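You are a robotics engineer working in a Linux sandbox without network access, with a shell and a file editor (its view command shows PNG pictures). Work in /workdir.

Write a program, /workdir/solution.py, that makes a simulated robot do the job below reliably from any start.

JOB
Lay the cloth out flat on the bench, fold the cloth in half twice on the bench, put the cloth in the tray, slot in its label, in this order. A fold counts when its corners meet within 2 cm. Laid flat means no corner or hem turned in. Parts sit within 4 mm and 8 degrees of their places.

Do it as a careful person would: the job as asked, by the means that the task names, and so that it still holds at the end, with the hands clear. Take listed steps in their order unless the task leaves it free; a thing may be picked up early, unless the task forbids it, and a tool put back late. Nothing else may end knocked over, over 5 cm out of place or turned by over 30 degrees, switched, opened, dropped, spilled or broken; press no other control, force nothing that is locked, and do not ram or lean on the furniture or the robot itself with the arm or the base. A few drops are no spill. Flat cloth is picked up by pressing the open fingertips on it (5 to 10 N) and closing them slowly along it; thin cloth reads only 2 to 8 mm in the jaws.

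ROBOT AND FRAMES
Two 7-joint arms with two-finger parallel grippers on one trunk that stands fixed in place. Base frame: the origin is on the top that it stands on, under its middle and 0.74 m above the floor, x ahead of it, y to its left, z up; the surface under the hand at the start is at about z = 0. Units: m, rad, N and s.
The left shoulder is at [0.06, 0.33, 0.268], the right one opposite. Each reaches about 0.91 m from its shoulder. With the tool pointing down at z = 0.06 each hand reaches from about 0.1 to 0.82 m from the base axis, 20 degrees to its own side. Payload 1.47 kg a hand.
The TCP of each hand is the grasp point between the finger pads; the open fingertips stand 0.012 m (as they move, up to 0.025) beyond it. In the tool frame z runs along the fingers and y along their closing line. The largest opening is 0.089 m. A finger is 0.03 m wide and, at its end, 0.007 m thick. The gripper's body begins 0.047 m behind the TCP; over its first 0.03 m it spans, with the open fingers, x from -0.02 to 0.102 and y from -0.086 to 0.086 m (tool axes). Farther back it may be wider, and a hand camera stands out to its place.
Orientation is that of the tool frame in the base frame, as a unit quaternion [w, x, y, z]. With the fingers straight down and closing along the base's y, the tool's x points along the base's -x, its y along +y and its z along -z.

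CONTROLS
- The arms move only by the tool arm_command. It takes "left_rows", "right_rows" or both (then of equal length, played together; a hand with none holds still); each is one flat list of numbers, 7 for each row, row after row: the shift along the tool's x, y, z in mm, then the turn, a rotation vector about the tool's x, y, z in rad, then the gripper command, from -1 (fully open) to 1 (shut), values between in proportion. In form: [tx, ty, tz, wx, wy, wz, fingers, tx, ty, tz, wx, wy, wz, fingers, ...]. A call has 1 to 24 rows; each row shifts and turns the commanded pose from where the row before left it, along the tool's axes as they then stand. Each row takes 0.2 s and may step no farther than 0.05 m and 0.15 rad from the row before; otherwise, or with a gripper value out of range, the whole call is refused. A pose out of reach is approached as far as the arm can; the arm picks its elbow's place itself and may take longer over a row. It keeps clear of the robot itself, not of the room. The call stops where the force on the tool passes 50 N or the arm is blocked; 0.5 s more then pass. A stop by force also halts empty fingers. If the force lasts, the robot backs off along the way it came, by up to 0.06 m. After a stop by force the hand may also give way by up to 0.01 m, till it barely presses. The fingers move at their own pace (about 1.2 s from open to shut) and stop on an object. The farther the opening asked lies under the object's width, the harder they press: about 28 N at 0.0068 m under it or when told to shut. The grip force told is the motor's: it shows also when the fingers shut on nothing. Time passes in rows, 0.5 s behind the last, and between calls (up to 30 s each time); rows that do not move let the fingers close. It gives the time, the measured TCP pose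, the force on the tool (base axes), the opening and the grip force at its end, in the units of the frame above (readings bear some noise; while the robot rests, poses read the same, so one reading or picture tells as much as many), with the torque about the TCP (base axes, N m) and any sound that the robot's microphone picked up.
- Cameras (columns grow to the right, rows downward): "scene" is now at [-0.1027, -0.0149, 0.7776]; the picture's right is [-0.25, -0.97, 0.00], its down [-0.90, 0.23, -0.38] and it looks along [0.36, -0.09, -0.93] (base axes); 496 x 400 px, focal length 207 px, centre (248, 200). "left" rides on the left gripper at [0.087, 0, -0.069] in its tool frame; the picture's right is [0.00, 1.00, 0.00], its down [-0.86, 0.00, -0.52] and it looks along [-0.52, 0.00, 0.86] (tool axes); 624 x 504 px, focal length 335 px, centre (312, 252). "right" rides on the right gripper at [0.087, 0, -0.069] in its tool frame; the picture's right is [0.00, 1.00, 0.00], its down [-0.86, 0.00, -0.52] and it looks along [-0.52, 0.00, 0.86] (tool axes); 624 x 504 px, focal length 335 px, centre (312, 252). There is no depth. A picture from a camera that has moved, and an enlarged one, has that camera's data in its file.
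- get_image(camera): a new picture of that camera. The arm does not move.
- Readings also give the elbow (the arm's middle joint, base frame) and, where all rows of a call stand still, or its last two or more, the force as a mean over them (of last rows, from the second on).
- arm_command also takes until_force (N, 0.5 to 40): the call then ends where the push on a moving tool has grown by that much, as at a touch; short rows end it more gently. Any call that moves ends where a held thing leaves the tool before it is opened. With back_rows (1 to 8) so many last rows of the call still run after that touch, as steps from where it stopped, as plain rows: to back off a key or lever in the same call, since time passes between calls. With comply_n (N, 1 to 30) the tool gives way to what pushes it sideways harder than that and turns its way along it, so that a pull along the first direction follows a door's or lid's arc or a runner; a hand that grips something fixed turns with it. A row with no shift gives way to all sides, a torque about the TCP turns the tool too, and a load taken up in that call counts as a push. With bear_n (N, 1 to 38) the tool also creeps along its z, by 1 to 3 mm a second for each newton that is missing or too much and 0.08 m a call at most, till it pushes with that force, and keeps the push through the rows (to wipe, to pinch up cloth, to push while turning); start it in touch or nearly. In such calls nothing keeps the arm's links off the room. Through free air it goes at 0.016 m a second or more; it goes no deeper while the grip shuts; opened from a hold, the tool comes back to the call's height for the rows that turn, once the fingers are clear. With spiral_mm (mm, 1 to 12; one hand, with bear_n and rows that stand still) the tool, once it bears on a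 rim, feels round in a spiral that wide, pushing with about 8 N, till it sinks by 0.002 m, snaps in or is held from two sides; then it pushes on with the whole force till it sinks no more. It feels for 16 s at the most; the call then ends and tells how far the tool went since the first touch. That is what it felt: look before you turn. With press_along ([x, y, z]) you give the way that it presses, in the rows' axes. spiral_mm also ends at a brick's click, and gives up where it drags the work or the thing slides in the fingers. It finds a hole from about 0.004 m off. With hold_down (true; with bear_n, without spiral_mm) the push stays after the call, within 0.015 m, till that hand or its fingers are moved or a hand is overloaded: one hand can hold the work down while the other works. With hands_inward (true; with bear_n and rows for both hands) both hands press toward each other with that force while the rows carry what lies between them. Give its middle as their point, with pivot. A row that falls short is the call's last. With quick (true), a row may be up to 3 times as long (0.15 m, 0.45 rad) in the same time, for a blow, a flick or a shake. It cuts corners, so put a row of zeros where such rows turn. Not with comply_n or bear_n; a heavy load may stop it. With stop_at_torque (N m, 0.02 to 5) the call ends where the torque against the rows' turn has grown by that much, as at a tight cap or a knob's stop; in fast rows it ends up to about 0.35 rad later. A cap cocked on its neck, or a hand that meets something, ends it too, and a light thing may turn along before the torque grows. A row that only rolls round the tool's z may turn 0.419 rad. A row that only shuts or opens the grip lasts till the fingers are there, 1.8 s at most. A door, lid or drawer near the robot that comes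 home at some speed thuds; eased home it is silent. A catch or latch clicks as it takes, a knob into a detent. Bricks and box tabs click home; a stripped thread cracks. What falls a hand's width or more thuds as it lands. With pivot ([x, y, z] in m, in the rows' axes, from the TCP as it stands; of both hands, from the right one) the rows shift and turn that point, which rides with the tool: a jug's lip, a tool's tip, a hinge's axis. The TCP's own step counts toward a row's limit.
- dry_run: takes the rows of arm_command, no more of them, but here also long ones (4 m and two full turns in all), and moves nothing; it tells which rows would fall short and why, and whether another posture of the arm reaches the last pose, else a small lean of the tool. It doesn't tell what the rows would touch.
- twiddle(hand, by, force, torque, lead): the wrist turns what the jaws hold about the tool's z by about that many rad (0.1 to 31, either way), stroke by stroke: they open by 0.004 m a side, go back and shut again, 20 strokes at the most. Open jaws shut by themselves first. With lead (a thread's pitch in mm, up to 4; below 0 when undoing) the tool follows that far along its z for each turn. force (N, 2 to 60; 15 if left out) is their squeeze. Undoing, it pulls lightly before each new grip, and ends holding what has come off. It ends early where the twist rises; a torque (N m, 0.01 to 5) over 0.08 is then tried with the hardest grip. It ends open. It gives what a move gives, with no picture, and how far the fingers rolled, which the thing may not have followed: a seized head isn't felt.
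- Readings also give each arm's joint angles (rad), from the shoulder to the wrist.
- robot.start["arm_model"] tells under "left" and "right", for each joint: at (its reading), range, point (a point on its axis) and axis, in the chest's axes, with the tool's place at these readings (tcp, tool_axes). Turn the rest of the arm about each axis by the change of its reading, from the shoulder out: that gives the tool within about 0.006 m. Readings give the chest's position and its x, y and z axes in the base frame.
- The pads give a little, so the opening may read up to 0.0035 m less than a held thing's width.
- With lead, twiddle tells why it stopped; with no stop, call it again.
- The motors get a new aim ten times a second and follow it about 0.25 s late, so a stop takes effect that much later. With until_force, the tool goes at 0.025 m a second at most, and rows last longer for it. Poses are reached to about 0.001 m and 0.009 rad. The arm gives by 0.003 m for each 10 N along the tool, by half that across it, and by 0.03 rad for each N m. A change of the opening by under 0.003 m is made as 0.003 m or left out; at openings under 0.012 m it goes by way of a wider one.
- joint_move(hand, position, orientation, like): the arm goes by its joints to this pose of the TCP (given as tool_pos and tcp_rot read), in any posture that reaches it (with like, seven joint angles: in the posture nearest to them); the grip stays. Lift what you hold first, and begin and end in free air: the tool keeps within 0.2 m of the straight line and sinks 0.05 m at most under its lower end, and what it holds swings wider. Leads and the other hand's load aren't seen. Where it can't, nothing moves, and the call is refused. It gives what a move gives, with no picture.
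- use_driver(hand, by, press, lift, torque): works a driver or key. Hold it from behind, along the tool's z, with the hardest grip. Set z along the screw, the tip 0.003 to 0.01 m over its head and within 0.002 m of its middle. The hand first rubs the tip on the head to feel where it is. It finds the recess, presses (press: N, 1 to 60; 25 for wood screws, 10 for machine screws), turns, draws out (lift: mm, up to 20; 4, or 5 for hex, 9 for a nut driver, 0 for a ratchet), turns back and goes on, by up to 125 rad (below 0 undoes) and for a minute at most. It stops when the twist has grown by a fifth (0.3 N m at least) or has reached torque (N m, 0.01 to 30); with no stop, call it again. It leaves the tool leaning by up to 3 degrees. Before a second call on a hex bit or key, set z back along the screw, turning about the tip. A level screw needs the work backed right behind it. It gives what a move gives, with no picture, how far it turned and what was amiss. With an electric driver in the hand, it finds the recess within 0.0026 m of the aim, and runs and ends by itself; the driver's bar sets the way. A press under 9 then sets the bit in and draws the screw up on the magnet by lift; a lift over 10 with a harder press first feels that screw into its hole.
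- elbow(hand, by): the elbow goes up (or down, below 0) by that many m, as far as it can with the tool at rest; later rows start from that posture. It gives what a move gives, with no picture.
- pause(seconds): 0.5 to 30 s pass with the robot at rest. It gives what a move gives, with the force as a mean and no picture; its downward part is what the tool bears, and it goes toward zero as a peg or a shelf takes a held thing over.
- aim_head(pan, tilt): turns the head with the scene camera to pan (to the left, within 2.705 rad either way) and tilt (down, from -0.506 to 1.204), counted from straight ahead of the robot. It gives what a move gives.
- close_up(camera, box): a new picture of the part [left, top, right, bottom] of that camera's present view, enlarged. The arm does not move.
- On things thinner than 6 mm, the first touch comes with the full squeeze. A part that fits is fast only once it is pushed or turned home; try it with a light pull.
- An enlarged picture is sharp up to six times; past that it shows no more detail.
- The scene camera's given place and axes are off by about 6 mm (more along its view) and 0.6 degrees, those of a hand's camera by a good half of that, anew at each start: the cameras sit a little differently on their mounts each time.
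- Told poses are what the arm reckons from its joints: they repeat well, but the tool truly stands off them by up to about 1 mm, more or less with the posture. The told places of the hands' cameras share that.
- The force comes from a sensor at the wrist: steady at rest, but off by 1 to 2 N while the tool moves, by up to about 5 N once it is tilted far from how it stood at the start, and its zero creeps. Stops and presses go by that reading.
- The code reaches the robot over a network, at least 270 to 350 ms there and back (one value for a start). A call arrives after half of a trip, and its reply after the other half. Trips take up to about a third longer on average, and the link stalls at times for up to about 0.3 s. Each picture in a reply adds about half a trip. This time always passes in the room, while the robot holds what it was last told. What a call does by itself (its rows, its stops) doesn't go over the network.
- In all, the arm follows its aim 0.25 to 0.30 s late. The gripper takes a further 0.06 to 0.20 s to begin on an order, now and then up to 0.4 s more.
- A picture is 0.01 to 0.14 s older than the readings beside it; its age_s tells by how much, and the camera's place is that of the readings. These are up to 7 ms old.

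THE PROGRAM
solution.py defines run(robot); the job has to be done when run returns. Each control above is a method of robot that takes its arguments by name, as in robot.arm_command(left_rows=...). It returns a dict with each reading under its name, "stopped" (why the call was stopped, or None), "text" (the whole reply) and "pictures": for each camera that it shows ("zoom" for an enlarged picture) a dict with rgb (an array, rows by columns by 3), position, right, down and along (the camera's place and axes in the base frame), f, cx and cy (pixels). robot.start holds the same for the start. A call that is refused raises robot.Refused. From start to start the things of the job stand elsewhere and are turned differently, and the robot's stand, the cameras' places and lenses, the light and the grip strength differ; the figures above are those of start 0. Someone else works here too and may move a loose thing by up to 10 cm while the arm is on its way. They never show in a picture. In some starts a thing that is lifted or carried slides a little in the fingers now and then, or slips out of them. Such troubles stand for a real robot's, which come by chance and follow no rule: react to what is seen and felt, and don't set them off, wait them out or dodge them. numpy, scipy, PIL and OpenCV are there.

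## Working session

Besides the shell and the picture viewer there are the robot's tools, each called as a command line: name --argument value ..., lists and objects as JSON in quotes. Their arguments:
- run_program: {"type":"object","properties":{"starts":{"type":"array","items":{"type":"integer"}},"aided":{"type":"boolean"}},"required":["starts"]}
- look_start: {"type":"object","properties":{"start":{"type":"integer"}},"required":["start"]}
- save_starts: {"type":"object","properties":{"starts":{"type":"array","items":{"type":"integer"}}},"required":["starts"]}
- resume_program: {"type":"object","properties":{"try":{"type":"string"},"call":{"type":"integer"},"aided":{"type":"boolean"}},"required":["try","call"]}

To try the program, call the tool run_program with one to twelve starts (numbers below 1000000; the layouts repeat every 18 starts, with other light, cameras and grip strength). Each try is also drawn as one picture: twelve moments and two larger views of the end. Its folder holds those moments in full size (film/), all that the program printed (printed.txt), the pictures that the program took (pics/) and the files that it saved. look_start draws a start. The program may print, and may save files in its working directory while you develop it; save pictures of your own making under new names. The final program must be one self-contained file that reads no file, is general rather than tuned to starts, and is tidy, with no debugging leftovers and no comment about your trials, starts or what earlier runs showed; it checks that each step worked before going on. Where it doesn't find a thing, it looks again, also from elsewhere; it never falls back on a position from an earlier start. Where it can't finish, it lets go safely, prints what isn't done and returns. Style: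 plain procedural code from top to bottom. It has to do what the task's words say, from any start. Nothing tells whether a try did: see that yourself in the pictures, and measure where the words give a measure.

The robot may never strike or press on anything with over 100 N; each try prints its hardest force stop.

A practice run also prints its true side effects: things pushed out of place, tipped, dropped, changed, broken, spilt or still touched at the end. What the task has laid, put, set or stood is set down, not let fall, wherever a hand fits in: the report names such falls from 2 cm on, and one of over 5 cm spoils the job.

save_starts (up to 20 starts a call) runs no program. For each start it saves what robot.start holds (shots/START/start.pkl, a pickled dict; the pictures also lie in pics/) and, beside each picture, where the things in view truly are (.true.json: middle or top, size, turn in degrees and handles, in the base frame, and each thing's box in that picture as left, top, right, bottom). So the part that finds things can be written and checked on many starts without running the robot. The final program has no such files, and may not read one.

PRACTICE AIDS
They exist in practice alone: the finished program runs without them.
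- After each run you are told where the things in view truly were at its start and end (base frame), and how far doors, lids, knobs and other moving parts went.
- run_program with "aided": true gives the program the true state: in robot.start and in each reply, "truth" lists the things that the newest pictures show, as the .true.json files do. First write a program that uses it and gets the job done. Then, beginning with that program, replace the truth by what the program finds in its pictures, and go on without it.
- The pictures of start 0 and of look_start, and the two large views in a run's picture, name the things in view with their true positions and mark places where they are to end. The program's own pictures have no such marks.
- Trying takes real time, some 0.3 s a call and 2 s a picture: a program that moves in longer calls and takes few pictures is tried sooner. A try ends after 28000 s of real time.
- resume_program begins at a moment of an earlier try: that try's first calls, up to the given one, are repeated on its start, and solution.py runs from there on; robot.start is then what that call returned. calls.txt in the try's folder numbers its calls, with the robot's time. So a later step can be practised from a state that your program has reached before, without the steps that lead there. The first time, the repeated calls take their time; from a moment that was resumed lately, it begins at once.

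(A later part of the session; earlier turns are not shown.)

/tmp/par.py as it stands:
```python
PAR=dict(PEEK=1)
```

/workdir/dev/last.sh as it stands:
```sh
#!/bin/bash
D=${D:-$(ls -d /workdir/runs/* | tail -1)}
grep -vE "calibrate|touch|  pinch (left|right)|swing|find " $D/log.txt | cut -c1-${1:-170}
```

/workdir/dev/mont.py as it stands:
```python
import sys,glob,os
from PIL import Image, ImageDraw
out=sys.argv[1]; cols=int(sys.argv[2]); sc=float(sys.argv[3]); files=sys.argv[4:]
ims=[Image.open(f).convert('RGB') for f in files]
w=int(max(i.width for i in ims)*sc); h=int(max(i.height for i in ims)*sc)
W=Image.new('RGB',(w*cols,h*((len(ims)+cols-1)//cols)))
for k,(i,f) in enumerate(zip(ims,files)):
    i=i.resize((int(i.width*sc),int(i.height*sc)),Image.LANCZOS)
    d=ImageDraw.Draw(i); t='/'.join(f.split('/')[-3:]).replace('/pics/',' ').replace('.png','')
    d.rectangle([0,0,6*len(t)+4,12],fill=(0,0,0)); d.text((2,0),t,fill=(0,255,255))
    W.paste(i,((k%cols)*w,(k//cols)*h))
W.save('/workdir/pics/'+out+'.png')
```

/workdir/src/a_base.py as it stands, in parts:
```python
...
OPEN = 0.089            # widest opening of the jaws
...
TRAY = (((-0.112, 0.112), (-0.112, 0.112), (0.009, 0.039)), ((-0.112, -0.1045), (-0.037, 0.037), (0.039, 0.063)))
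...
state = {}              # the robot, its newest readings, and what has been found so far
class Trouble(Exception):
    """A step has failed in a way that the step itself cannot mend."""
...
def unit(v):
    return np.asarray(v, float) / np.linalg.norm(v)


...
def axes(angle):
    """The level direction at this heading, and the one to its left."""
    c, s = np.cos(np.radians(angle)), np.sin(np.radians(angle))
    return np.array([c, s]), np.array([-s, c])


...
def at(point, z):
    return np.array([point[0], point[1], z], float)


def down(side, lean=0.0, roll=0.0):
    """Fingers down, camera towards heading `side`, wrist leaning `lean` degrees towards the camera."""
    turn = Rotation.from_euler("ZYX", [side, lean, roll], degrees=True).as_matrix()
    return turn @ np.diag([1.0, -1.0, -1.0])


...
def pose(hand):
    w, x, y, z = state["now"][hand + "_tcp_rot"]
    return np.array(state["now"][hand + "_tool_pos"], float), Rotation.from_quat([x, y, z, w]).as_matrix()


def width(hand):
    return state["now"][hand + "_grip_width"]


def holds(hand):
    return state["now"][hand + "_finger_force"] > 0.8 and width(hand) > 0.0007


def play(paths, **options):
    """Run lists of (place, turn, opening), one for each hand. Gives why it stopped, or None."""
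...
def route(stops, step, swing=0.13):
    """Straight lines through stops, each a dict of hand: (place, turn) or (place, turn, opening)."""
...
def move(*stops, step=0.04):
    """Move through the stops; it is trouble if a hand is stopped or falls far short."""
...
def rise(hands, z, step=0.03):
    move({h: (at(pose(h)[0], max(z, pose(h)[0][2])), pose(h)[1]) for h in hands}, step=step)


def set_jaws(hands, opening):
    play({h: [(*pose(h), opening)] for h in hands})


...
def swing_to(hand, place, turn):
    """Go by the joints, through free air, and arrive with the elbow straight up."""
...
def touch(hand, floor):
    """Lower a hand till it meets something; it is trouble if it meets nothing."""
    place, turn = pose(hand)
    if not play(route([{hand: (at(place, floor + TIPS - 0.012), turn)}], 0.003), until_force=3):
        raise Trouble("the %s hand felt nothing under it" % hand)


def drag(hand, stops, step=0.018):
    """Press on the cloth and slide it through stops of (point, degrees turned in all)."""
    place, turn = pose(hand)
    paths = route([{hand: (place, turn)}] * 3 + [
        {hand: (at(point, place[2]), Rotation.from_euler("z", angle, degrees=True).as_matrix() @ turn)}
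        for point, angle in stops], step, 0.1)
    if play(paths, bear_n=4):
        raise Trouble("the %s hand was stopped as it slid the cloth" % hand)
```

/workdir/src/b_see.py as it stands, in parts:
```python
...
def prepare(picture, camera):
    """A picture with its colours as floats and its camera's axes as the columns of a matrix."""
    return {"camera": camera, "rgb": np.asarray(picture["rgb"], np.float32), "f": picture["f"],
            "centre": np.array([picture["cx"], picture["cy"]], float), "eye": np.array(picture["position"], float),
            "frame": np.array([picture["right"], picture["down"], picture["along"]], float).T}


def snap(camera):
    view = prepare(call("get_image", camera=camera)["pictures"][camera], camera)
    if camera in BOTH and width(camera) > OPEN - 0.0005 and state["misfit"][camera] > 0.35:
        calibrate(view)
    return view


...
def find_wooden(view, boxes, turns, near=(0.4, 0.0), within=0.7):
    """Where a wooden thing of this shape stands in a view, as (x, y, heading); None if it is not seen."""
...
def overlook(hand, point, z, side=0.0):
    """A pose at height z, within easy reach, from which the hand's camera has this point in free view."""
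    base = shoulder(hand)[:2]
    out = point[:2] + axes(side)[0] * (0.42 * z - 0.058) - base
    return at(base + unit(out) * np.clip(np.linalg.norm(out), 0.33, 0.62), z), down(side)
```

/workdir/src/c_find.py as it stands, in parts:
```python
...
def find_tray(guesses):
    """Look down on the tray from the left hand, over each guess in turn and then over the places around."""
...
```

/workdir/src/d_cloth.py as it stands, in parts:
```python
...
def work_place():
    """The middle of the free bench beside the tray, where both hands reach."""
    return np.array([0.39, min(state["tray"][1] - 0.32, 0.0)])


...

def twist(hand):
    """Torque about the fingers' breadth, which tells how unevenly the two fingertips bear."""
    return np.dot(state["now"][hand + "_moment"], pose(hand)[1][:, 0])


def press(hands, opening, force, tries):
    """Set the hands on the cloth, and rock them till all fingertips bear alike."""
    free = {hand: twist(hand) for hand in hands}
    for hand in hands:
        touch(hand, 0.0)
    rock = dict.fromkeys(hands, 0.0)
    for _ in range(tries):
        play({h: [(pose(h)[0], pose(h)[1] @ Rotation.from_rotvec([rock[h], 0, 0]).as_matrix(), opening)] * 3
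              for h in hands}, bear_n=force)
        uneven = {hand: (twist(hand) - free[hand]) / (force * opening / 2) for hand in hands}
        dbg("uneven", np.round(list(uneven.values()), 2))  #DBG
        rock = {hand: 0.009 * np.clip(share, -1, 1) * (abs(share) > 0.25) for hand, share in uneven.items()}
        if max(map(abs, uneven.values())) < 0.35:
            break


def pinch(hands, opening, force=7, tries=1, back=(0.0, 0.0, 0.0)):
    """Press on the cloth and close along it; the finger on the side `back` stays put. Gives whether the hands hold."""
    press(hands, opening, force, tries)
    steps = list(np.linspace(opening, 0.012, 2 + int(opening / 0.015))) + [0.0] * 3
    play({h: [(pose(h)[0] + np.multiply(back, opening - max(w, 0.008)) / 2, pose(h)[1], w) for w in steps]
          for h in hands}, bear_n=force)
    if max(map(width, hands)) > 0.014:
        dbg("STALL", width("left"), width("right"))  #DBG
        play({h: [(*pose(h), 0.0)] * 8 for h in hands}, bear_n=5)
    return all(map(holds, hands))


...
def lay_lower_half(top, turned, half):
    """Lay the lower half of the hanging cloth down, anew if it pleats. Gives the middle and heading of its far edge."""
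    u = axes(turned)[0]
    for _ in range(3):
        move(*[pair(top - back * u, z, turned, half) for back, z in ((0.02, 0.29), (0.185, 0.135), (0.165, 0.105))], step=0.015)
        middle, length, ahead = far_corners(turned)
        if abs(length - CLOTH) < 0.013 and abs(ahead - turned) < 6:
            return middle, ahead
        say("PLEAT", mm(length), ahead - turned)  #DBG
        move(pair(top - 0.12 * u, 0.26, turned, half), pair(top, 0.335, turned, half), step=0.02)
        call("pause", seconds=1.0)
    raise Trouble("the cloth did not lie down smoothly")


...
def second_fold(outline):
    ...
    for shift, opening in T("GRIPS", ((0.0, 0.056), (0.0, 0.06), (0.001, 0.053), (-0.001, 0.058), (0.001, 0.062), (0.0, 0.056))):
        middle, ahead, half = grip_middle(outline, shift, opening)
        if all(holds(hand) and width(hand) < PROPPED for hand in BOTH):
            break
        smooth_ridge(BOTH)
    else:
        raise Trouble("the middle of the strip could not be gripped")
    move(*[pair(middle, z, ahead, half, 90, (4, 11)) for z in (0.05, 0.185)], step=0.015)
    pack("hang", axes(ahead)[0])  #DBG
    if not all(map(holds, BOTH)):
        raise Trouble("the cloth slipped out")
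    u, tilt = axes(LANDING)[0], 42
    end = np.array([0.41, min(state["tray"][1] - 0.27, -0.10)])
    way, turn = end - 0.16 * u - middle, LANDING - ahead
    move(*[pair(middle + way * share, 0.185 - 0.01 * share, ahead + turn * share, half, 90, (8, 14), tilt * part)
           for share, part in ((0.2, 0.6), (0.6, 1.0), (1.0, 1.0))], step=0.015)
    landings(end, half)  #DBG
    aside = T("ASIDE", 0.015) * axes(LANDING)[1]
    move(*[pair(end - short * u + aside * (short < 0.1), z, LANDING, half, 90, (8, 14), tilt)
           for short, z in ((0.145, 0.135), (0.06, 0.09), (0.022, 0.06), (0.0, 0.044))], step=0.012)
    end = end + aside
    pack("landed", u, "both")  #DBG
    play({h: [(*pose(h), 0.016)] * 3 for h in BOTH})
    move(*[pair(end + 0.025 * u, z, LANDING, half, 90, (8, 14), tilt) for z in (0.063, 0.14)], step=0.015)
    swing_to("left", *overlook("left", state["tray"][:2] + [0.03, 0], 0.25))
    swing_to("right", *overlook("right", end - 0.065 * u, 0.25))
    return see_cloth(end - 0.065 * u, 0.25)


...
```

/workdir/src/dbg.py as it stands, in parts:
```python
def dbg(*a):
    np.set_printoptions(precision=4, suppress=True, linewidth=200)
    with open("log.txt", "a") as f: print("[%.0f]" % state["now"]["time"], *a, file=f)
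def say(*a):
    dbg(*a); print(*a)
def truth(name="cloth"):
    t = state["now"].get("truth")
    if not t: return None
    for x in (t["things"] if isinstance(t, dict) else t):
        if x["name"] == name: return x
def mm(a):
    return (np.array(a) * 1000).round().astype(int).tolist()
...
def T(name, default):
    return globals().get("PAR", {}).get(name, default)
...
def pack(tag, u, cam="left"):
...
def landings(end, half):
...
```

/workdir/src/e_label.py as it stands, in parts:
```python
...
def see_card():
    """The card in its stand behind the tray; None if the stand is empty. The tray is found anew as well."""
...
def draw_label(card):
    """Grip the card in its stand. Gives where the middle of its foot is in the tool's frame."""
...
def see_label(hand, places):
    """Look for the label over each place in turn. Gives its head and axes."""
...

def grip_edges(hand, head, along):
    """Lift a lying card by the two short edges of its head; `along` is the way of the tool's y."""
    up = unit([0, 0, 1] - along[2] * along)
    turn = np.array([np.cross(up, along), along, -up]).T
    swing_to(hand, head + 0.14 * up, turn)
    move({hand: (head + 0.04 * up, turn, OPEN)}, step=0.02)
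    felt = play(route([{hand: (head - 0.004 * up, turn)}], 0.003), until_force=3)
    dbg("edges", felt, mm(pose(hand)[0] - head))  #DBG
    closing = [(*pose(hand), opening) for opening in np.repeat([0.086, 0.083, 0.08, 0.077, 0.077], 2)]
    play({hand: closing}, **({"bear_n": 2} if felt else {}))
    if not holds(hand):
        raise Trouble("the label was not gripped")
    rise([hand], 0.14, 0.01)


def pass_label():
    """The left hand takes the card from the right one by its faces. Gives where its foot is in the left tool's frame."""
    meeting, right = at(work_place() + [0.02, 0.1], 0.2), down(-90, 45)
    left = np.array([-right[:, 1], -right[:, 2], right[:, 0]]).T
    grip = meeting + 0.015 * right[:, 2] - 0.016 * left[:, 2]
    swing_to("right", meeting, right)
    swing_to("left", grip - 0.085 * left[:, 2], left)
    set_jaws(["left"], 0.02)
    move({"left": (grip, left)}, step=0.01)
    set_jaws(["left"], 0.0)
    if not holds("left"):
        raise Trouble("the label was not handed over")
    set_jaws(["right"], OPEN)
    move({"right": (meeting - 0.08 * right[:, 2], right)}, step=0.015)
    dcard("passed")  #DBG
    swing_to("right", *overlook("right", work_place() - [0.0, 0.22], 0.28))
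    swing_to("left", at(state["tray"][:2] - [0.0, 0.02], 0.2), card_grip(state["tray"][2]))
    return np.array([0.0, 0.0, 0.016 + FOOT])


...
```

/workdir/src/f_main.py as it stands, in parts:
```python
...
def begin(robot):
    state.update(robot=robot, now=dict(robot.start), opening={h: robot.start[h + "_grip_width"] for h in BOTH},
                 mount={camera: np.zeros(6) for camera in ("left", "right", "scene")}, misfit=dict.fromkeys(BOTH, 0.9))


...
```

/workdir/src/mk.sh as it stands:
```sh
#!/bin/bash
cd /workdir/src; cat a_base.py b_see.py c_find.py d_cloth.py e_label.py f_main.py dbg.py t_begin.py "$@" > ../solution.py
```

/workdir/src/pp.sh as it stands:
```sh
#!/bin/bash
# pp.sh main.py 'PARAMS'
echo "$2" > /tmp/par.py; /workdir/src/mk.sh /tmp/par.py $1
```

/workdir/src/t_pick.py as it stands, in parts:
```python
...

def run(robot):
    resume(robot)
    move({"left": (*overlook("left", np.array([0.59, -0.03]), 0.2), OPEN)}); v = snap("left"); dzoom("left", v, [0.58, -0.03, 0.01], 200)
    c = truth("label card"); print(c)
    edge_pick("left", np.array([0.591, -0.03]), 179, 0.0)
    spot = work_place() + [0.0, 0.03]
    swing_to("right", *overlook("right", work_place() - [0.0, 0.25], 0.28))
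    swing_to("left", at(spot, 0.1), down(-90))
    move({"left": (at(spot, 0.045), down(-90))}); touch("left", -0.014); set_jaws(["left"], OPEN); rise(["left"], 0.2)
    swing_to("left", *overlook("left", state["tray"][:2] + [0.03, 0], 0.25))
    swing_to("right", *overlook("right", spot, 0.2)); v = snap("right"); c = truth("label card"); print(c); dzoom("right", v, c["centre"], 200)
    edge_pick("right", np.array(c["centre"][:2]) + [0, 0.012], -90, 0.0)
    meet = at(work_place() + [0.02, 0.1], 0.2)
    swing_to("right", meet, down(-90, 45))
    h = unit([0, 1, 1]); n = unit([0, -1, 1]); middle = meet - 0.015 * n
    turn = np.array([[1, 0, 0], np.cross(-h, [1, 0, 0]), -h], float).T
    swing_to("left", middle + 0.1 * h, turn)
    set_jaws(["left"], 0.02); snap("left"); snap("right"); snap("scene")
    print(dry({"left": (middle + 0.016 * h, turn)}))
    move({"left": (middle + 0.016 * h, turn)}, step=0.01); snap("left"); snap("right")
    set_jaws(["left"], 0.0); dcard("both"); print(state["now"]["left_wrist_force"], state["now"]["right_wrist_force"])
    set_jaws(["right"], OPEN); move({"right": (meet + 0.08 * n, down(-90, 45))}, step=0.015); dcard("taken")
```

run_program --starts '[65,66,67,68]' --aided true

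```text
start 65: the program ran to its end; ended at 255 s after 112 calls; force stops 0; side effects: none; picture: runs/189_start65/film.png
truly, at the start (base frame, m): cloth middle [0.179, -0.651, 0.006], its own corners [[0.299, -0.772, 0.003], [0.332, -0.567, 0.005], [0.042, -0.549, 0.001], [0.033, -0.686, 0.001]], 60% lying open; bench top [0.225, -0.22, 0.0], turned 90.0 degrees; tray top [0.38, 0.01, 0.014], turned 90.0 degrees; label card middle [0.55, -0.03, 0.035], turned 90.0 degrees; tray middle [0.38, 0.01, 0.037], turned 90.0 degrees; fabric project board middle [0.42, 0.01, 0.012], turned 90.0 degrees
truly, at the end (base frame, m): cloth middle [0.378, 0.018, 0.018], its own corners [[0.299, -0.04, 0.015], [0.316, -0.052, 0.018], [0.303, -0.053, 0.017], [0.304, -0.049, 0.015]], 27% lying open; bench top [0.225, -0.22, 0.0], turned 90.0 degrees; tray top [0.38, 0.01, 0.014], turned 90.0 degrees; label card middle [0.55, -0.03, 0.035], turned 90.0 degrees; tray middle [0.38, 0.01, 0.037], turned 90.0 degrees; fabric project board middle [0.42, 0.01, 0.012], turned 90.0 degrees
strip      top-bottom (ahead, left): right [6, 3] left [-19, 5] len [293, 291] top 14
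ridge [9, 4] 0 56
ridge [4, 3] 0 60
hang     al [4, 2, -3, -1] lat [0, -7, 5, 2] | outer -2 inner -2 gap 5 rot 1 m 10 MAX 17 top 181
landed   al [7, -1, -8, 1] lat [5, -6, 0, 1] | outer -8 inner -9 gap 7 rot 6 m 10 MAX 16 top 47
packet   al [8, -1, -8, 1] lat [5, -6, 0, 1] | outer -8 inner -9 gap 7 rot 6 m 10 MAX 16 top 22
scoop 3.6
in tray  al [8, -3, -5, -1] lat [7, -11, 2, 1] | outer -12 inner -4 gap 5 rot 8 m 18 MAX 21 top 37

start 66: the program ran to its end; ended at 215 s after 100 calls; force stops 0; side effects: none; picture: runs/189_start66/film.png
truly, at the start (base frame, m): cloth middle [0.183, -0.711, 0.006], its own corners [[0.309, -0.827, 0.003], [0.332, -0.62, 0.005], [0.041, -0.617, 0.001], [0.04, -0.755, 0.001]], 60% lying open; bench top [0.225, -0.22, 0.0], turned 90.0 degrees; tray top [0.38, 0.01, 0.014], turned 90.0 degrees; label card middle [0.55, -0.03, 0.035], turned 90.0 degrees; tray middle [0.38, 0.01, 0.037], turned 90.0 degrees; fabric project board middle [0.42, 0.01, 0.012], turned 90.0 degrees
truly, at the end (base frame, m): cloth middle [0.382, 0.011, 0.017], its own corners [[0.31, -0.054, 0.015], [0.31, -0.051, 0.018], [0.307, -0.065, 0.018], [0.315, -0.06, 0.015]], 28% lying open; bench top [0.225, -0.22, 0.0], turned 90.0 degrees; tray top [0.38, 0.01, 0.014], turned 90.0 degrees; label card middle [0.55, -0.03, 0.035], turned 90.0 degrees; tray middle [0.38, 0.01, 0.037], turned 90.0 degrees; fabric project board middle [0.42, 0.01, 0.012], turned 90.0 degrees
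strip      top-bottom (ahead, left): right [7, -3] left [-6, -2] len [292, 291] top 14
ridge [5, 3] 0 56
hang     al [3, 2, -5, 1] lat [0, -3, 4, -1] | outer -1 inner -5 gap 4 rot -1 m 8 MAX 14 top 179
landed   al [6, 0, -6, 0] lat [1, -3, 5, -3] | outer -6 inner -6 gap 6 rot -2 m 12 MAX 12 top 46
packet   al [6, 0, -6, 1] lat [1, -2, 4, -4] | outer -6 inner -7 gap 6 rot -2 m 11 MAX 13 top 22
scoop 7.1
in tray  al [4, 7, -7, -3] lat [0, 0, 4, -4] | outer 3 inner -5 gap 10 rot -4 m 8 MAX 14 top 36

start 67: the program ran to its end; ended at 207 s after 100 calls; force stops 0; side effects: none; picture: runs/189_start67/film.png
truly, at the start (base frame, m): cloth middle [0.228, -0.731, 0.006], its own corners [[0.337, -0.863, 0.003], [0.387, -0.66, 0.005], [0.101, -0.62, 0.001], [0.08, -0.756, 0.001]], 60% lying open; bench top [0.225, -0.22, 0.0], turned 90.0 degrees; tray top [0.38, 0.01, 0.014], turned 90.0 degrees; label card middle [0.55, -0.03, 0.035], turned 90.0 degrees; tray middle [0.38, 0.01, 0.037], turned 90.0 degrees; fabric project board middle [0.42, 0.01, 0.012], turned 90.0 degrees
truly, at the end (base frame, m): cloth middle [0.373, 0.015, 0.018], its own corners [[0.294, -0.045, 0.015], [0.297, -0.044, 0.018], [0.288, -0.046, 0.015], [0.299, -0.045, 0.016]], 27% lying open; bench top [0.225, -0.22, 0.0], turned 90.0 degrees; tray top [0.38, 0.01, 0.014], turned 90.0 degrees; label card middle [0.55, -0.03, 0.035], turned 90.0 degrees; tray middle [0.38, 0.01, 0.037], turned 90.0 degrees; fabric project board middle [0.42, 0.01, 0.012], turned 90.0 degrees
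strip      top-bottom (ahead, left): right [6, -6] left [-8, -1] len [293, 288] top 14
ridge [4, 3] 0 56
hang     al [1, 0, -4, 2] lat [0, -1, 7, -5] | outer -1 inner -6 gap 2 rot -6 m 12 MAX 13 top 177
landed   al [3, 0, -4, 1] lat [1, -1, 6, -6] | outer -3 inner -5 gap 3 rot -5 m 13 MAX 13 top 45
packet   al [4, 0, -4, 0] lat [1, -1, 6, -6] | outer -4 inner -5 gap 4 rot -5 m 14 MAX 13 top 21
scoop 4.1
in tray  al [0, 1, -1, 0] lat [0, -3, 7, -4] | outer 1 inner -1 gap 1 rot -4 m 14 MAX 11 top 36

start 68: the program ran to its end; ended at 211 s after 95 calls; force stops 0; side effects: none; picture: runs/189_start68/film.png
truly, at the start (base frame, m): cloth middle [0.193, -0.7, 0.006], its own corners [[0.328, -0.806, 0.003], [0.333, -0.597, 0.005], [0.043, -0.617, 0.001], [0.054, -0.755, 0.001]], 59% lying open; bench top [0.225, -0.22, 0.0], turned 90.0 degrees; tray top [0.38, 0.01, 0.014], turned 90.0 degrees; label card middle [0.55, -0.03, 0.035], turned 90.0 degrees
truly, at the end (base frame, m): cloth middle [0.371, 0.015, 0.018], its own corners [[0.289, -0.044, 0.015], [0.298, -0.043, 0.018], [0.285, -0.048, 0.017], [0.294, -0.042, 0.016]], 27% lying open; bench top [0.225, -0.22, 0.0], turned 90.0 degrees; tray top [0.38, 0.01, 0.014], turned 90.0 degrees; label card middle [0.55, -0.03, 0.035], turned 90.0 degrees; tray middle [0.38, 0.01, 0.037], turned 90.0 degrees; fabric project board middle [0.42, 0.01, 0.012], turned 90.0 degrees
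strip      top-bottom (ahead, left): right [7, -5] left [-10, -3] len [292, 290] top 15
ridge [4, 3] 0 56
hang     al [2, 0, -5, 3] lat [1, -4, 7, -4] | outer -2 inner -8 gap 2 rot -3 m 16 MAX 19 top 174
landed   al [5, -4, -3, 3] lat [5, -6, 4, -2] | outer -9 inner -6 gap 1 rot 2 m 17 MAX 15 top 43
packet   al [5, -4, -4, 2] lat [4, -6, 5, -3] | outer -9 inner -6 gap 2 rot 2 m 18 MAX 15 top 23
scoop 2.4
in tray  al [0, 1, -4, 2] lat [3, -6, 6, -2] | outer 1 inner -6 gap 2 rot 0 m 18 MAX 14 top 38
```

```bash
cd /workdir/runs; for s in 65 66; do cut -c1-210 189_start$s/log.txt | grep -vE "uneven|short|find " | head -32; done; ls 189_start65/pics | grep png | tr '\n' ' '
```

```text
[4] calibrate left [-0.2  2.1  4.6 -1.5  1.3  2.7] 0.31
[11] calibrate right [-0.8  0.4 -3.7 -0.9  2.8  6.8] 0.48
[11] seen [[300, -770], [331, -567], [43, -549], [35, -689]] [206, 289, 141, 277] 0.0484
[11]   TRUE not flat open 0.60 top 0.030 [[299, -772, 3], [332, -567, 5], [42, -549, 1], [33, -686, 1]] sides [208, 291, 137, 280] max 340
[11] not flat [206, 289, 141, 277] 0.0484
[32] seen [[504, -453], [518, -173], [223, -161], [231, -440]] [280, 296, 279, 273] 0.0797
[32]   TRUE flat open 0.95 top 0.009 [[507, -453, 3], [521, -175, 5], [221, -162, 1], [232, -442, 1]] sides [278, 300, 280, 275] max 408
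[38] far corners [506, -455] [520, -173] hands [500, -429, 90] [513, -197, 91] true [[507, -453, 3], [521, -175, 5], [221, -162, 1], [232, -442, 1]]
[60]    lifted apart 230.7 pull 2.3 2.8 w 2.4 2.4 z 329 331
[66] far corners [444, -458] [354, -189] hands [338, -472, 104] [268, -249, 107] true [[347, -471, 66], [272, -244, 69], [369, -182, 2], [455, -452, 1]]
[69] far corners [455, -454] [371, -182] hands [366, -460, 80] [292, -239, 79] true [[375, -458, 42], [296, -234, 42], [369, -182, 2], [455, -452, 1]]
[72] far corners [456, -454] [372, -180] hands [416, -441, 51] [345, -218, 51] true [[424, -437, 13], [348, -212, 14], [370, -181, 2], [454, -452, 1]]
[75]    over apart 234.2 pull 5.5 5.6 w 2.8 2.4 z 37 36
[86] seen [[461, -454], [375, -177], [239, -208], [322, -502]] [290, 139, 306, 147] 0.0418
[102] calibrate right [-0.6 -0.2 -3.6 -6.3  1.   7.1] 0.49
[102] seen [[555, -325], [560, -181], [270, -162], [253, -314]] [145, 290, 153, 303] 0.0422
[102] strip      top-bottom (ahead, left): right [6, 3] left [-19, 5] len [293, 291] top 14
[132] ridge [9, 4] 0 56
[145] STOP stopped in row 4 (left hand): the held thing left the tool; the commanded pose is now the measured one
[177] ridge [4, 3] 0 60
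[181] hang     al [4, 2, -3, -1] lat [0, -7, 5, 2] | outer -2 inner -2 gap 5 rot 1 m 10 MAX 17 top 181
[191] landed   al [7, -1, -8, 1] lat [5, -6, 0, 1] | outer -8 inner -9 gap 7 rot 6 m 10 MAX 16 top 47
[204] calibrate right [-0.9  0.5 -3.8 -0.3  3.   6.5] 0.29
[204] seen [[391, -414], [468, -275], [323, -206], [273, -346]] [159, 160, 149, 137] 0.0209
[204] packet   al [8, -1, -8, 1] lat [5, -6, 0, 1] | outer -8 inner -9 gap 7 rot 6 m 10 MAX 16 top 22
[208] peek top [[0.278, -0.333, 0.001], [0.284, -0.345, 0.004], [0.276, -0.349, 0.003], [0.279, -0.341, 0.001]]
[213] peek side [[0.278, -0.333, 0.001], [0.284, -0.345, 0.004], [0.276, -0.349, 0.003], [0.279, -0.341, 0.001]]
[222] packet [160, 149, 137, 159] 0.0209
[225] packet [159, 147, 135, 159] 0.0208
[238] scoop 3.6
[253] in tray  al [8, -3, -5, -1] lat [7, -11, 2, 1] | outer -12 inner -4 gap 5 rot 8 m 18 MAX 21 top 37
[253] in tray? [[67, -73], [77, 78], [-77, 84], [-75, -61]] [151, 154, 145, 142] 0.0199
[4] calibrate left [ 1.2  0.4 -1.  -2.3 -3.  -1. ] 0.35
[12] calibrate right [-0.2  4.9  5.3 -1.7  1.8  0.6] 0.50
[14] calibrate right [-0.   5.1  5.3  0.1  0.9  0.6] 0.34
[14] seen [[312, -826], [332, -620], [47, -618], [45, -759]] [206, 286, 141, 275] 0.0480
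[14]   TRUE not flat open 0.60 top 0.030 [[309, -827, 3], [332, -620, 5], [41, -617, 1], [40, -755, 1]] sides [208, 291, 138, 278] max 340
[14] not flat [206, 286, 141, 275] 0.0480
[35] seen [[503, -453], [517, -175], [223, -163], [230, -439]] [279, 294, 276, 273] 0.0784
[35]   TRUE flat open 0.95 top 0.009 [[503, -453, 3], [517, -175, 5], [218, -162, 1], [228, -441, 1]] sides [278, 299, 279, 275] max 407
[40] calibrate left [ 2.   0.  -0.8 -6.7 -9.   1.4] 1.03
[40] far corners [504, -455] [518, -175] hands [499, -428, 91] [511, -199, 93] true [[503, -453, 3], [517, -175, 5], [218, -162, 1], [228, -441, 1]]
[58]    lifted apart 230.5 pull 3.0 2.9 w 2.0 2.0 z 330 331
[64] far corners [437, -460] [360, -194] hands [339, -472, 105] [268, -252, 105] true [[345, -473, 67], [271, -246, 68], [377, -189, 2], [442, -457, 1]]
[67] far corners [445, -457] [377, -189] hands [360, -461, 79] [295, -238, 80] true [[366, -463, 41], [298, -233, 43], [377, -189, 2], [442, -457, 1]]
[70] far corners [444, -457] [379, -184] hands [406, -446, 51] [348, -222, 51] true [[412, -449, 14], [351, -217, 13], [379, -184, 2], [441, -457, 1]]
[73]    over apart 232.1 pull 5.2 5.4 w 2.0 2.0 z 36 36
[85] seen [[451, -461], [385, -178], [238, -206], [309, -502]] [290, 150, 304, 148] 0.0415
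[101] seen [[558, -325], [557, -180], [267, -176], [257, -323]] [145, 290, 148, 301] 0.0407
[101] strip      top-bottom (ahead, left): right [7, -3] left [-6, -2] len [292, 291] top 14
[137] ridge [5, 3] 0 56
[141] hang     al [3, 2, -5, 1] lat [0, -3, 4, -1] | outer -1 inner -5 gap 4 rot -1 m 8 MAX 14 top 179
[151] landed   al [6, 0, -6, 0] lat [1, -3, 5, -3] | outer -6 inner -6 gap 6 rot -2 m 12 MAX 12 top 46
[164] seen [[400, -417], [469, -276], [328, -208], [272, -345]] [156, 156, 149, 147] 0.0207
[164] packet   al [6, 0, -6, 1] lat [1, -2, 4, -4] | outer -6 inner -7 gap 6 rot -2 m 11 MAX 13 top 22
[167] peek top [[0.278, -0.337, 0.001], [0.278, -0.344, 0.004], [0.27, -0.347, 0.003], [0.28, -0.344, 0.001]]
[172] peek side [[0.278, -0.337, 0.001], [0.278, -0.344, 0.004], [0.27, -0.347, 0.003], [0.28, -0.344, 0.001]]
[181] calibrate left [ 1.2  0.1 -1.3 -5.6 -3.  -0.7] 0.46
[181] packet [156, 149, 147, 156] 0.0207
[184] calibrate left [ 1.5  0.2 -1.3 -4.7 -5.2 -0.7] 0.83
[184] packet [156, 149, 145, 157] 0.0214
[197] scoop 7.1
[214] calibrate left [ 1.2  0.5 -1.  -2.2 -2.7 -1. ] 0.35
[214] in tray  al [4, 7, -7, -3] lat [0, 0, 4, -4] | outer 3 inner -5 gap 10 rot -4 m 8 MAX 14 top 36
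000_left.png 000_right.png 000_scene.png 002_left.png 006_right.png 016_right.png 020_left.png 021_right.png 034_left.png 035_right.png 037_left.png 038_right.png 041_left.png 042_right.png 052_right.png 060_right.png 065_left.png 066_right.png 085_left.png 086_right.png 097_left.png 101_right.png 102_left.png 109_right.png 112_right.png 113_zoom.png 116_right.png 117_zoom.png 123_left.png 125_left.png 140_left.png 141_left.png 
```

```bash
cd /workdir/runs; F=""; for s in 65 66 67 68; do F="$F $(ls 189_start$s/pics/*zoom.png | head -2 | tr '\n' ' ')"; done; python3 ../dev/mont.py m1 4 0.62 $F; python3 -c "
from PIL import Image; print(Image.open('/workdir/pics/m1.png').size)"; grep -h "packet   al" 189_start6*/printed.txt
```

```text
(1544, 624)
packet   al [8, -1, -8, 1] lat [5, -6, 0, 1] | outer -8 inner -9 gap 7 rot 6 m 10 MAX 16 top 22
packet   al [6, 0, -6, 1] lat [1, -2, 4, -4] | outer -6 inner -7 gap 6 rot -2 m 11 MAX 13 top 22
packet   al [4, 0, -4, 0] lat [1, -1, 6, -6] | outer -4 inner -5 gap 4 rot -5 m 14 MAX 13 top 21
packet   al [5, -4, -4, 2] lat [4, -6, 5, -3] | outer -9 inner -6 gap 2 rot 2 m 18 MAX 15 top 23
```

View /workdir/pics/m1.png

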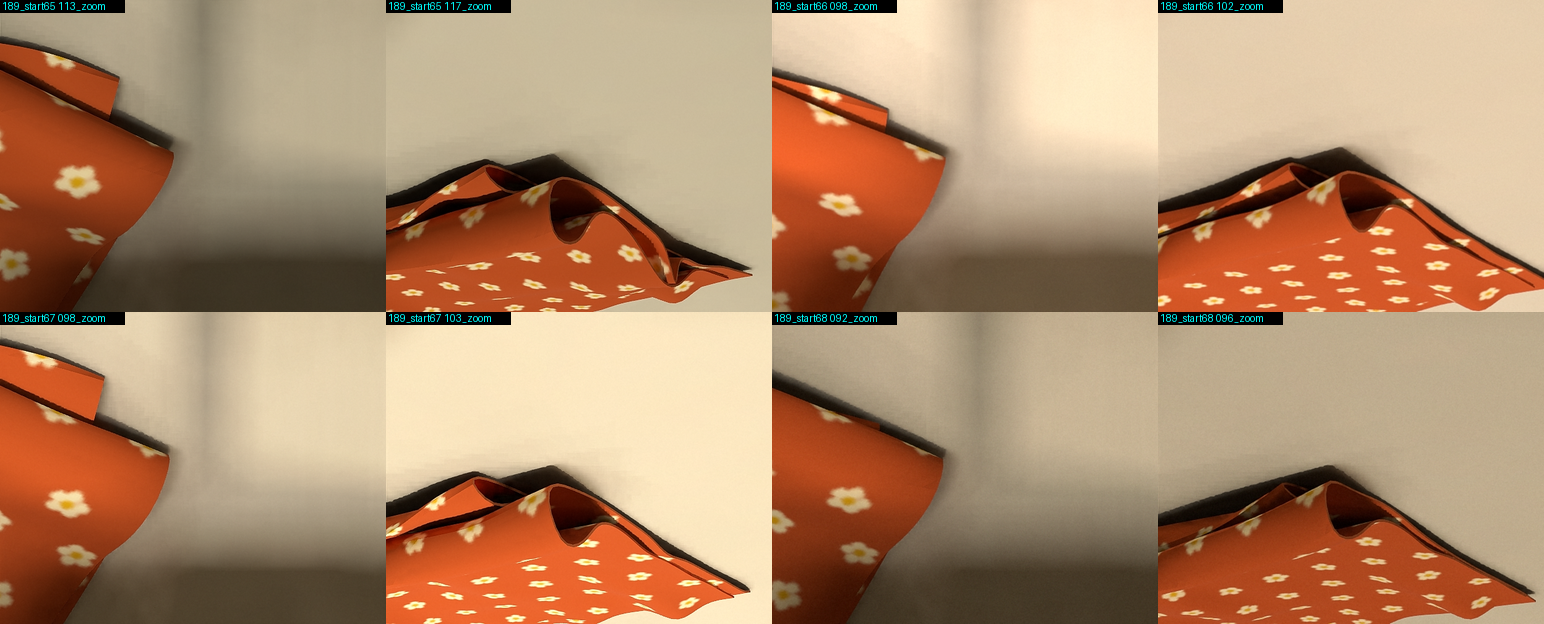

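```bash
cd /workdir/src; python3 - <<'E'
def sub(f,a,b):
    s=open(f).read(); assert s.count(a)==1,(f,a,s.count(a)); open(f,'w').write(s.replace(a,b))
s=open('d_cloth.py').read()
a=s.index('def twist(hand)'); b=s.index('def pinch(')
s=s[:a]+s[b:]
s=s.replace('''    press(hands, opening, force, tries)
''','''    free = {hand: twist(hand) for hand in hands}
    for hand in hands:
        touch(hand, 0.0)
    bear_evenly(free, opening, force, tries)
''')
s=s.replace("((0.02, 0.29), (0.185, 0.135), (0.165, 0.105))","T('LAY', ((-0.03, 0.32), (-0.02, 0.29), (0.185, 0.135), (0.165, 0.105)))")
s=s.replace('''    pack("landed", u, "both")  #DBG
''','').replace('''    pack("hang", axes(ahead)[0])  #DBG
''','').replace('''    landings(end, half)  #DBG
''','')
open('d_cloth.py','w').write(s)
sub('a_base.py','''def drag(hand''','''def twist(hand):
    """Torque about the fingers' breadth, which tells how unevenly the two fingertips bear."""
    return np.dot(state["now"][hand + "_moment"], pose(hand)[1][:, 0])


def bear_evenly(free, opening, force, tries):
    """Press, and rock the hands till all fingertips bear alike. `free` is each hand's twist in free air."""
    rock = dict.fromkeys(free, 0.0)
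    for _ in range(tries):
        play({h: [(pose(h)[0], pose(h)[1] @ Rotation.from_rotvec([rock[h], 0, 0]).as_matrix(), opening)] * 3
              for h in free}, bear_n=force)
        uneven = {hand: (twist(hand) - free[hand]) / (force * opening / 2) for hand in free}
        dbg("uneven", np.round(list(uneven.values()), 2))  #DBG
        rock = {hand: 0.009 * np.clip(share, -1, 1) * (abs(share) > 0.25) for hand, share in uneven.items()}
        if max(map(abs, uneven.values())) < 0.35:
            break


def drag(hand''')
s=open('e_label.py').read()
a=s.index('def grip_edges'); b=s.index('def pass_label')
s=s[:a]+'''def grip_edges(hand, head, along):
    """Lift a lying card by the two short edges of its head; `along` is the way of the tool's y."""
    along = unit(at(along, along[2] * (abs(along[2]) > 0.07)))
    up = unit([0, 0, 1] - along[2] * along)
    turn = np.array([np.cross(up, along), along, -up]).T
    swing_to(hand, head + 0.14 * up, turn)
    move({hand: (head + 0.04 * up, turn, OPEN)}, step=0.02)
    free = {hand: twist(hand)}
    felt = play(route([{hand: (head - 0.004 * up, turn)}], 0.003), until_force=3)
    dbg("edges", felt, mm(pose(hand)[0] - head))  #DBG
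    if felt:
        bear_evenly(free, OPEN, T("EF", 8), 6)
    dbg("levelled", (1000 * pose(hand)[0]).round(1), pose(hand)[1][2].round(3), state["now"][hand + "_wrist_force"])  #DBG
    closing = [(*pose(hand), opening) for opening in T("ECL", np.repeat([0.086, 0.083, 0.08, 0.077, 0.077], 2))]
    play({hand: closing}, **({"bear_n": T("EC", 8)} if felt else {}))
    dbg("closed", (1000 * pose(hand)[0]).round(1), "w %.1f" % (1000 * width(hand)), state["now"][hand + "_finger_force"], state["now"][hand + "_wrist_force"])  #DBG
    rise([hand], pose(hand)[0][2] + 0.02, 0.004)
    if not holds(hand):
        raise Trouble("the label was not gripped")
    rise([hand], 0.14, 0.01)


'''+s[b:]
open('e_label.py','w').write(s)
open('t_pick.py','w').write('''
def run(robot):
    begin(robot)
    tray = find_wooden(prepare(robot.start["pictures"]["scene"], "scene"), TRAY, 4)
    find_tray([tray[:2]])
    swing_to("right", *overlook("right", work_place() - [0.0, 0.22], 0.28)); snap("right")
    foot = draw_label(see_card())
    rise(["left"], 0.12, 0.01)
    place = work_place() + [0.0, 0.05]
    move({"left": (at(place, 0.12), down(-90))}, {"left": (at(place, 0.065), down(-90, 0, 30))}, step=0.02)
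    set_jaws(["left"], 0.04); rise(["left"], 0.2)
    swing_to("left", *overlook("left", state["tray"][:2] + [0.03, 0], 0.25))
    rng = np.random.default_rng(1)
    for V in PAR["V"]:
        PAR.update(V)
        head, turn = see_label("right", [place, place - [0.0, 0.1], place + [0.08, 0.0]])
        dbg("seen", mm(head), turn[2].round(2))
        try:
            grip_edges("right", head, -turn[:, 0])
            w, f = width("right"), state["now"]["right_finger_force"]
            snap("right"); c = truth("label card"); p, r = pose("right")
            say(V, "OK w %.1f f %.1f" % (w * 1000, f), c and (mm(r.T @ (c["centre"] - p)), c["tilt"]))
            move({"right": (at(place, 0.06), down(rng.uniform(-120, 30)))}, step=0.02)
            touch("right", -0.014)
        except Trouble as t:
            say(V, t)
        set_jaws(["right"], OPEN); rise(["right"], 0.12)
''')
E
./pp.sh t_pick.py 'PAR=dict(V=[dict(EF=8,EC=8),dict(EF=8,EC=3),dict(EF=12,EC=12),dict(EF=8,EC=8),dict(EF=8,EC=3),dict(EF=12,EC=12)])'
```

```text
(no output)
```

run_program --starts '[66]' --aided true

```text
start 66: the program ran to its end; ended at 170 s after 97 calls; force stops 0; side effects: none; picture: runs/190_start66/film.png
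truly, at the start (base frame, m): cloth middle [0.183, -0.711, 0.006], its own corners [[0.309, -0.827, 0.003], [0.332, -0.62, 0.005], [0.041, -0.617, 0.001], [0.04, -0.755, 0.001]], 60% lying open; bench top [0.225, -0.22, 0.0], turned 90.0 degrees; tray top [0.38, 0.01, 0.014], turned 90.0 degrees; label card middle [0.55, -0.03, 0.035], turned 90.0 degrees; tray middle [0.38, 0.01, 0.037], turned 90.0 degrees; fabric project board middle [0.42, 0.01, 0.012], turned 90.0 degrees
truly, at the end (base frame, m): cloth middle [0.183, -0.711, 0.006], its own corners [[0.309, -0.827, 0.003], [0.332, -0.62, 0.005], [0.041, -0.617, 0.001], [0.04, -0.755, 0.001]], 60% lying open; bench top [0.225, -0.22, 0.0], turned 90.0 degrees; tray top [0.38, 0.01, 0.014], turned 90.0 degrees; label card middle [0.389, -0.254, 0.001], turned 90.0 degrees; tray middle [0.38, 0.01, 0.037], turned 90.0 degrees; fabric project board middle [0.42, 0.01, 0.012], turned 90.0 degrees
{'EF': 8, 'EC': 8} the label was not gripped
{'EF': 8, 'EC': 3} the label was not gripped
{'EF': 12, 'EC': 12} the label was not gripped
{'EF': 8, 'EC': 8} the label was not gripped
{'EF': 8, 'EC': 3} the label was not gripped
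{'EF': 12, 'EC': 12} the label was not gripped
```

```bash
/workdir/dev/last.sh 190 | tail -70
```

```text
[13] card edge 80.4 2.07
[13] card [551, -30] 0.0 tray [380, 10] 0.0
[21] gripped w 1.5 tcp [550.4 -30.1  62.2] elbow [251, 219, 468] ('card', [550, -30, 35], 'in tool', [0, 0, 27], 90.0, 90, [9, 62])
[39] label 0.11 [384, -259, 1] [89.  1. -1.] [ 0.02 -0.14]
[39] label err [0, 0, 0] yaw 89/90 tilt 1/0
[39] seen [384, -259, 1] [0.01 0.02 1.  ]
[47] edges stopped in row 12 (right hand): the force on the tool changed by as much as was asked; the commanded pose now lies on the row's line, as far along as the tool got [0, 0, 11]
[49] uneven [-0.4]
[50] uneven [-0.42]
[52] uneven [-0.23]
[52] levelled [ 384.2 -258.9   12.5] [ 0.002 -0.    -1.   ] [-3.0, -0.1, 8.5]
[55] closed [ 385.7 -258.1   17.6] w 78.0 3.6 [-0.3, 0.6, 8.7]
[56] STOP stopped in row 2 (right hand): the held thing left the tool; the commanded pose is now the measured one
[58] {'EF': 8, 'EC': 8} the label was not gripped
[64] label 0.12 [382, -258, 1] [90.  1.  0.] [ 0.09 -0.13]
[64] label err [0, 0, 0] yaw 90/89 tilt 1/0
[64] seen [382, -258, 1] [-0.01  0.02  1.  ]
[72] edges stopped in row 12 (right hand): the force on the tool changed by as much as was asked; the commanded pose now lies on the row's line, as far along as the tool got [0, 0, 11]
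[73] uneven [-0.11]
[73] levelled [ 382.6 -257.6   12.5] [ 0.  0. -1.] [-3.1, -1.1, 9.2]
[77] closed [ 382.8 -257.5   18.1] w 77.5 1.2 [1.0, 0.0, 2.8]
[78] STOP stopped in row 3 (right hand): the held thing left the tool; the commanded pose is now the measured one
[80] {'EF': 8, 'EC': 3} the label was not gripped
[86] label 0.12 [382, -257, 1] [90.  1.  1.] [ 0.09 -0.14]
[86] label err [0, 0, 0] yaw 90/90 tilt 1/0
[86] seen [382, -257, 1] [-0.02  0.01  1.  ]
[94] edges stopped in row 12 (right hand): the force on the tool changed by as much as was asked; the commanded pose now lies on the row's line, as far along as the tool got [0, 0, 11]
[95] uneven [0.04]
[95] levelled [ 382.3 -256.6   12.2] [ 0.002  0.    -1.   ] [-4.1, -1.1, 11.9]
[99] closed [ 384.2 -256.6   16.8] w 79.6 7.2 [-2.0, 0.2, 12.2]
[100] STOP stopped in row 5 (right hand): the held thing left the tool; the commanded pose is now the measured one
[102] {'EF': 12, 'EC': 12} the label was not gripped
[108] label 0.12 [381, -256, 1] [89.  1.  0.] [ 0.12 -0.15]
[108] label err [0, 1, 0] yaw 89/89 tilt 1/0
[108] seen [381, -256, 1] [-0.    0.02  1.  ]
[116] edges stopped in row 12 (right hand): the force on the tool changed by as much as was asked; the commanded pose now lies on the row's line, as far along as the tool got [0, 0, 11]
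[117] uneven [0.11]
[117] levelled [ 381.  -256.5   12.3] [ 0.002 -0.    -1.   ] [-3.2, -0.9, 9.3]
[120] closed [ 382.7 -255.8   17.4] w 78.9 5.2 [-1.4, 0.6, 8.7]
[121] STOP stopped in row 3 (right hand): the held thing left the tool; the commanded pose is now the measured one
[123] {'EF': 8, 'EC': 8} the label was not gripped
[129] label 0.11 [381, -255, 1] [89.  1.  0.] [ 0.16 -0.17]
[129] label err [1, 1, 0] yaw 89/89 tilt 1/0
[129] seen [381, -255, 1] [-0.    0.02  1.  ]
[137] edges stopped in row 12 (right hand): the force on the tool changed by as much as was asked; the commanded pose now lies on the row's line, as far along as the tool got [0, 0, 11]
[138] uneven [-0.2]
[138] levelled [ 380.4 -254.8   12.2] [-0.002  0.    -1.   ] [-3.4, -0.8, 9.0]
[142] closed [ 380.6 -254.3   18.2] w 76.8 0.0 [0.4, -0.3, 3.5]
[144] STOP stopped in row 2 (right hand): the held thing left the tool; the commanded pose is now the measured one
[145] {'EF': 8, 'EC': 3} the label was not gripped
[151] label 0.11 [380, -254, 1] [90.  1.  0.] [ 0.13 -0.16]
[151] label err [0, 1, 0] yaw 90/90 tilt 1/0
[151] seen [380, -254, 1] [-0.    0.02  1.  ]
[159] edges stopped in row 12 (right hand): the force on the tool changed by as much as was asked; the commanded pose now lies on the row's line, as far along as the tool got [1, 1, 11]
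[161] uneven [-0.13]
[161] levelled [ 380.8 -254.    12.4] [ 0.002 -0.002 -1.   ] [-3.8, -0.9, 12.1]
[164] closed [ 382.5 -253.2   16.4] w 80.1 6.8 [-1.7, -0.1, 12.5]
[165] STOP stopped in row 5 (right hand): the held thing left the tool; the commanded pose is now the measured one
[167] {'EF': 12, 'EC': 12} the label was not gripped
```

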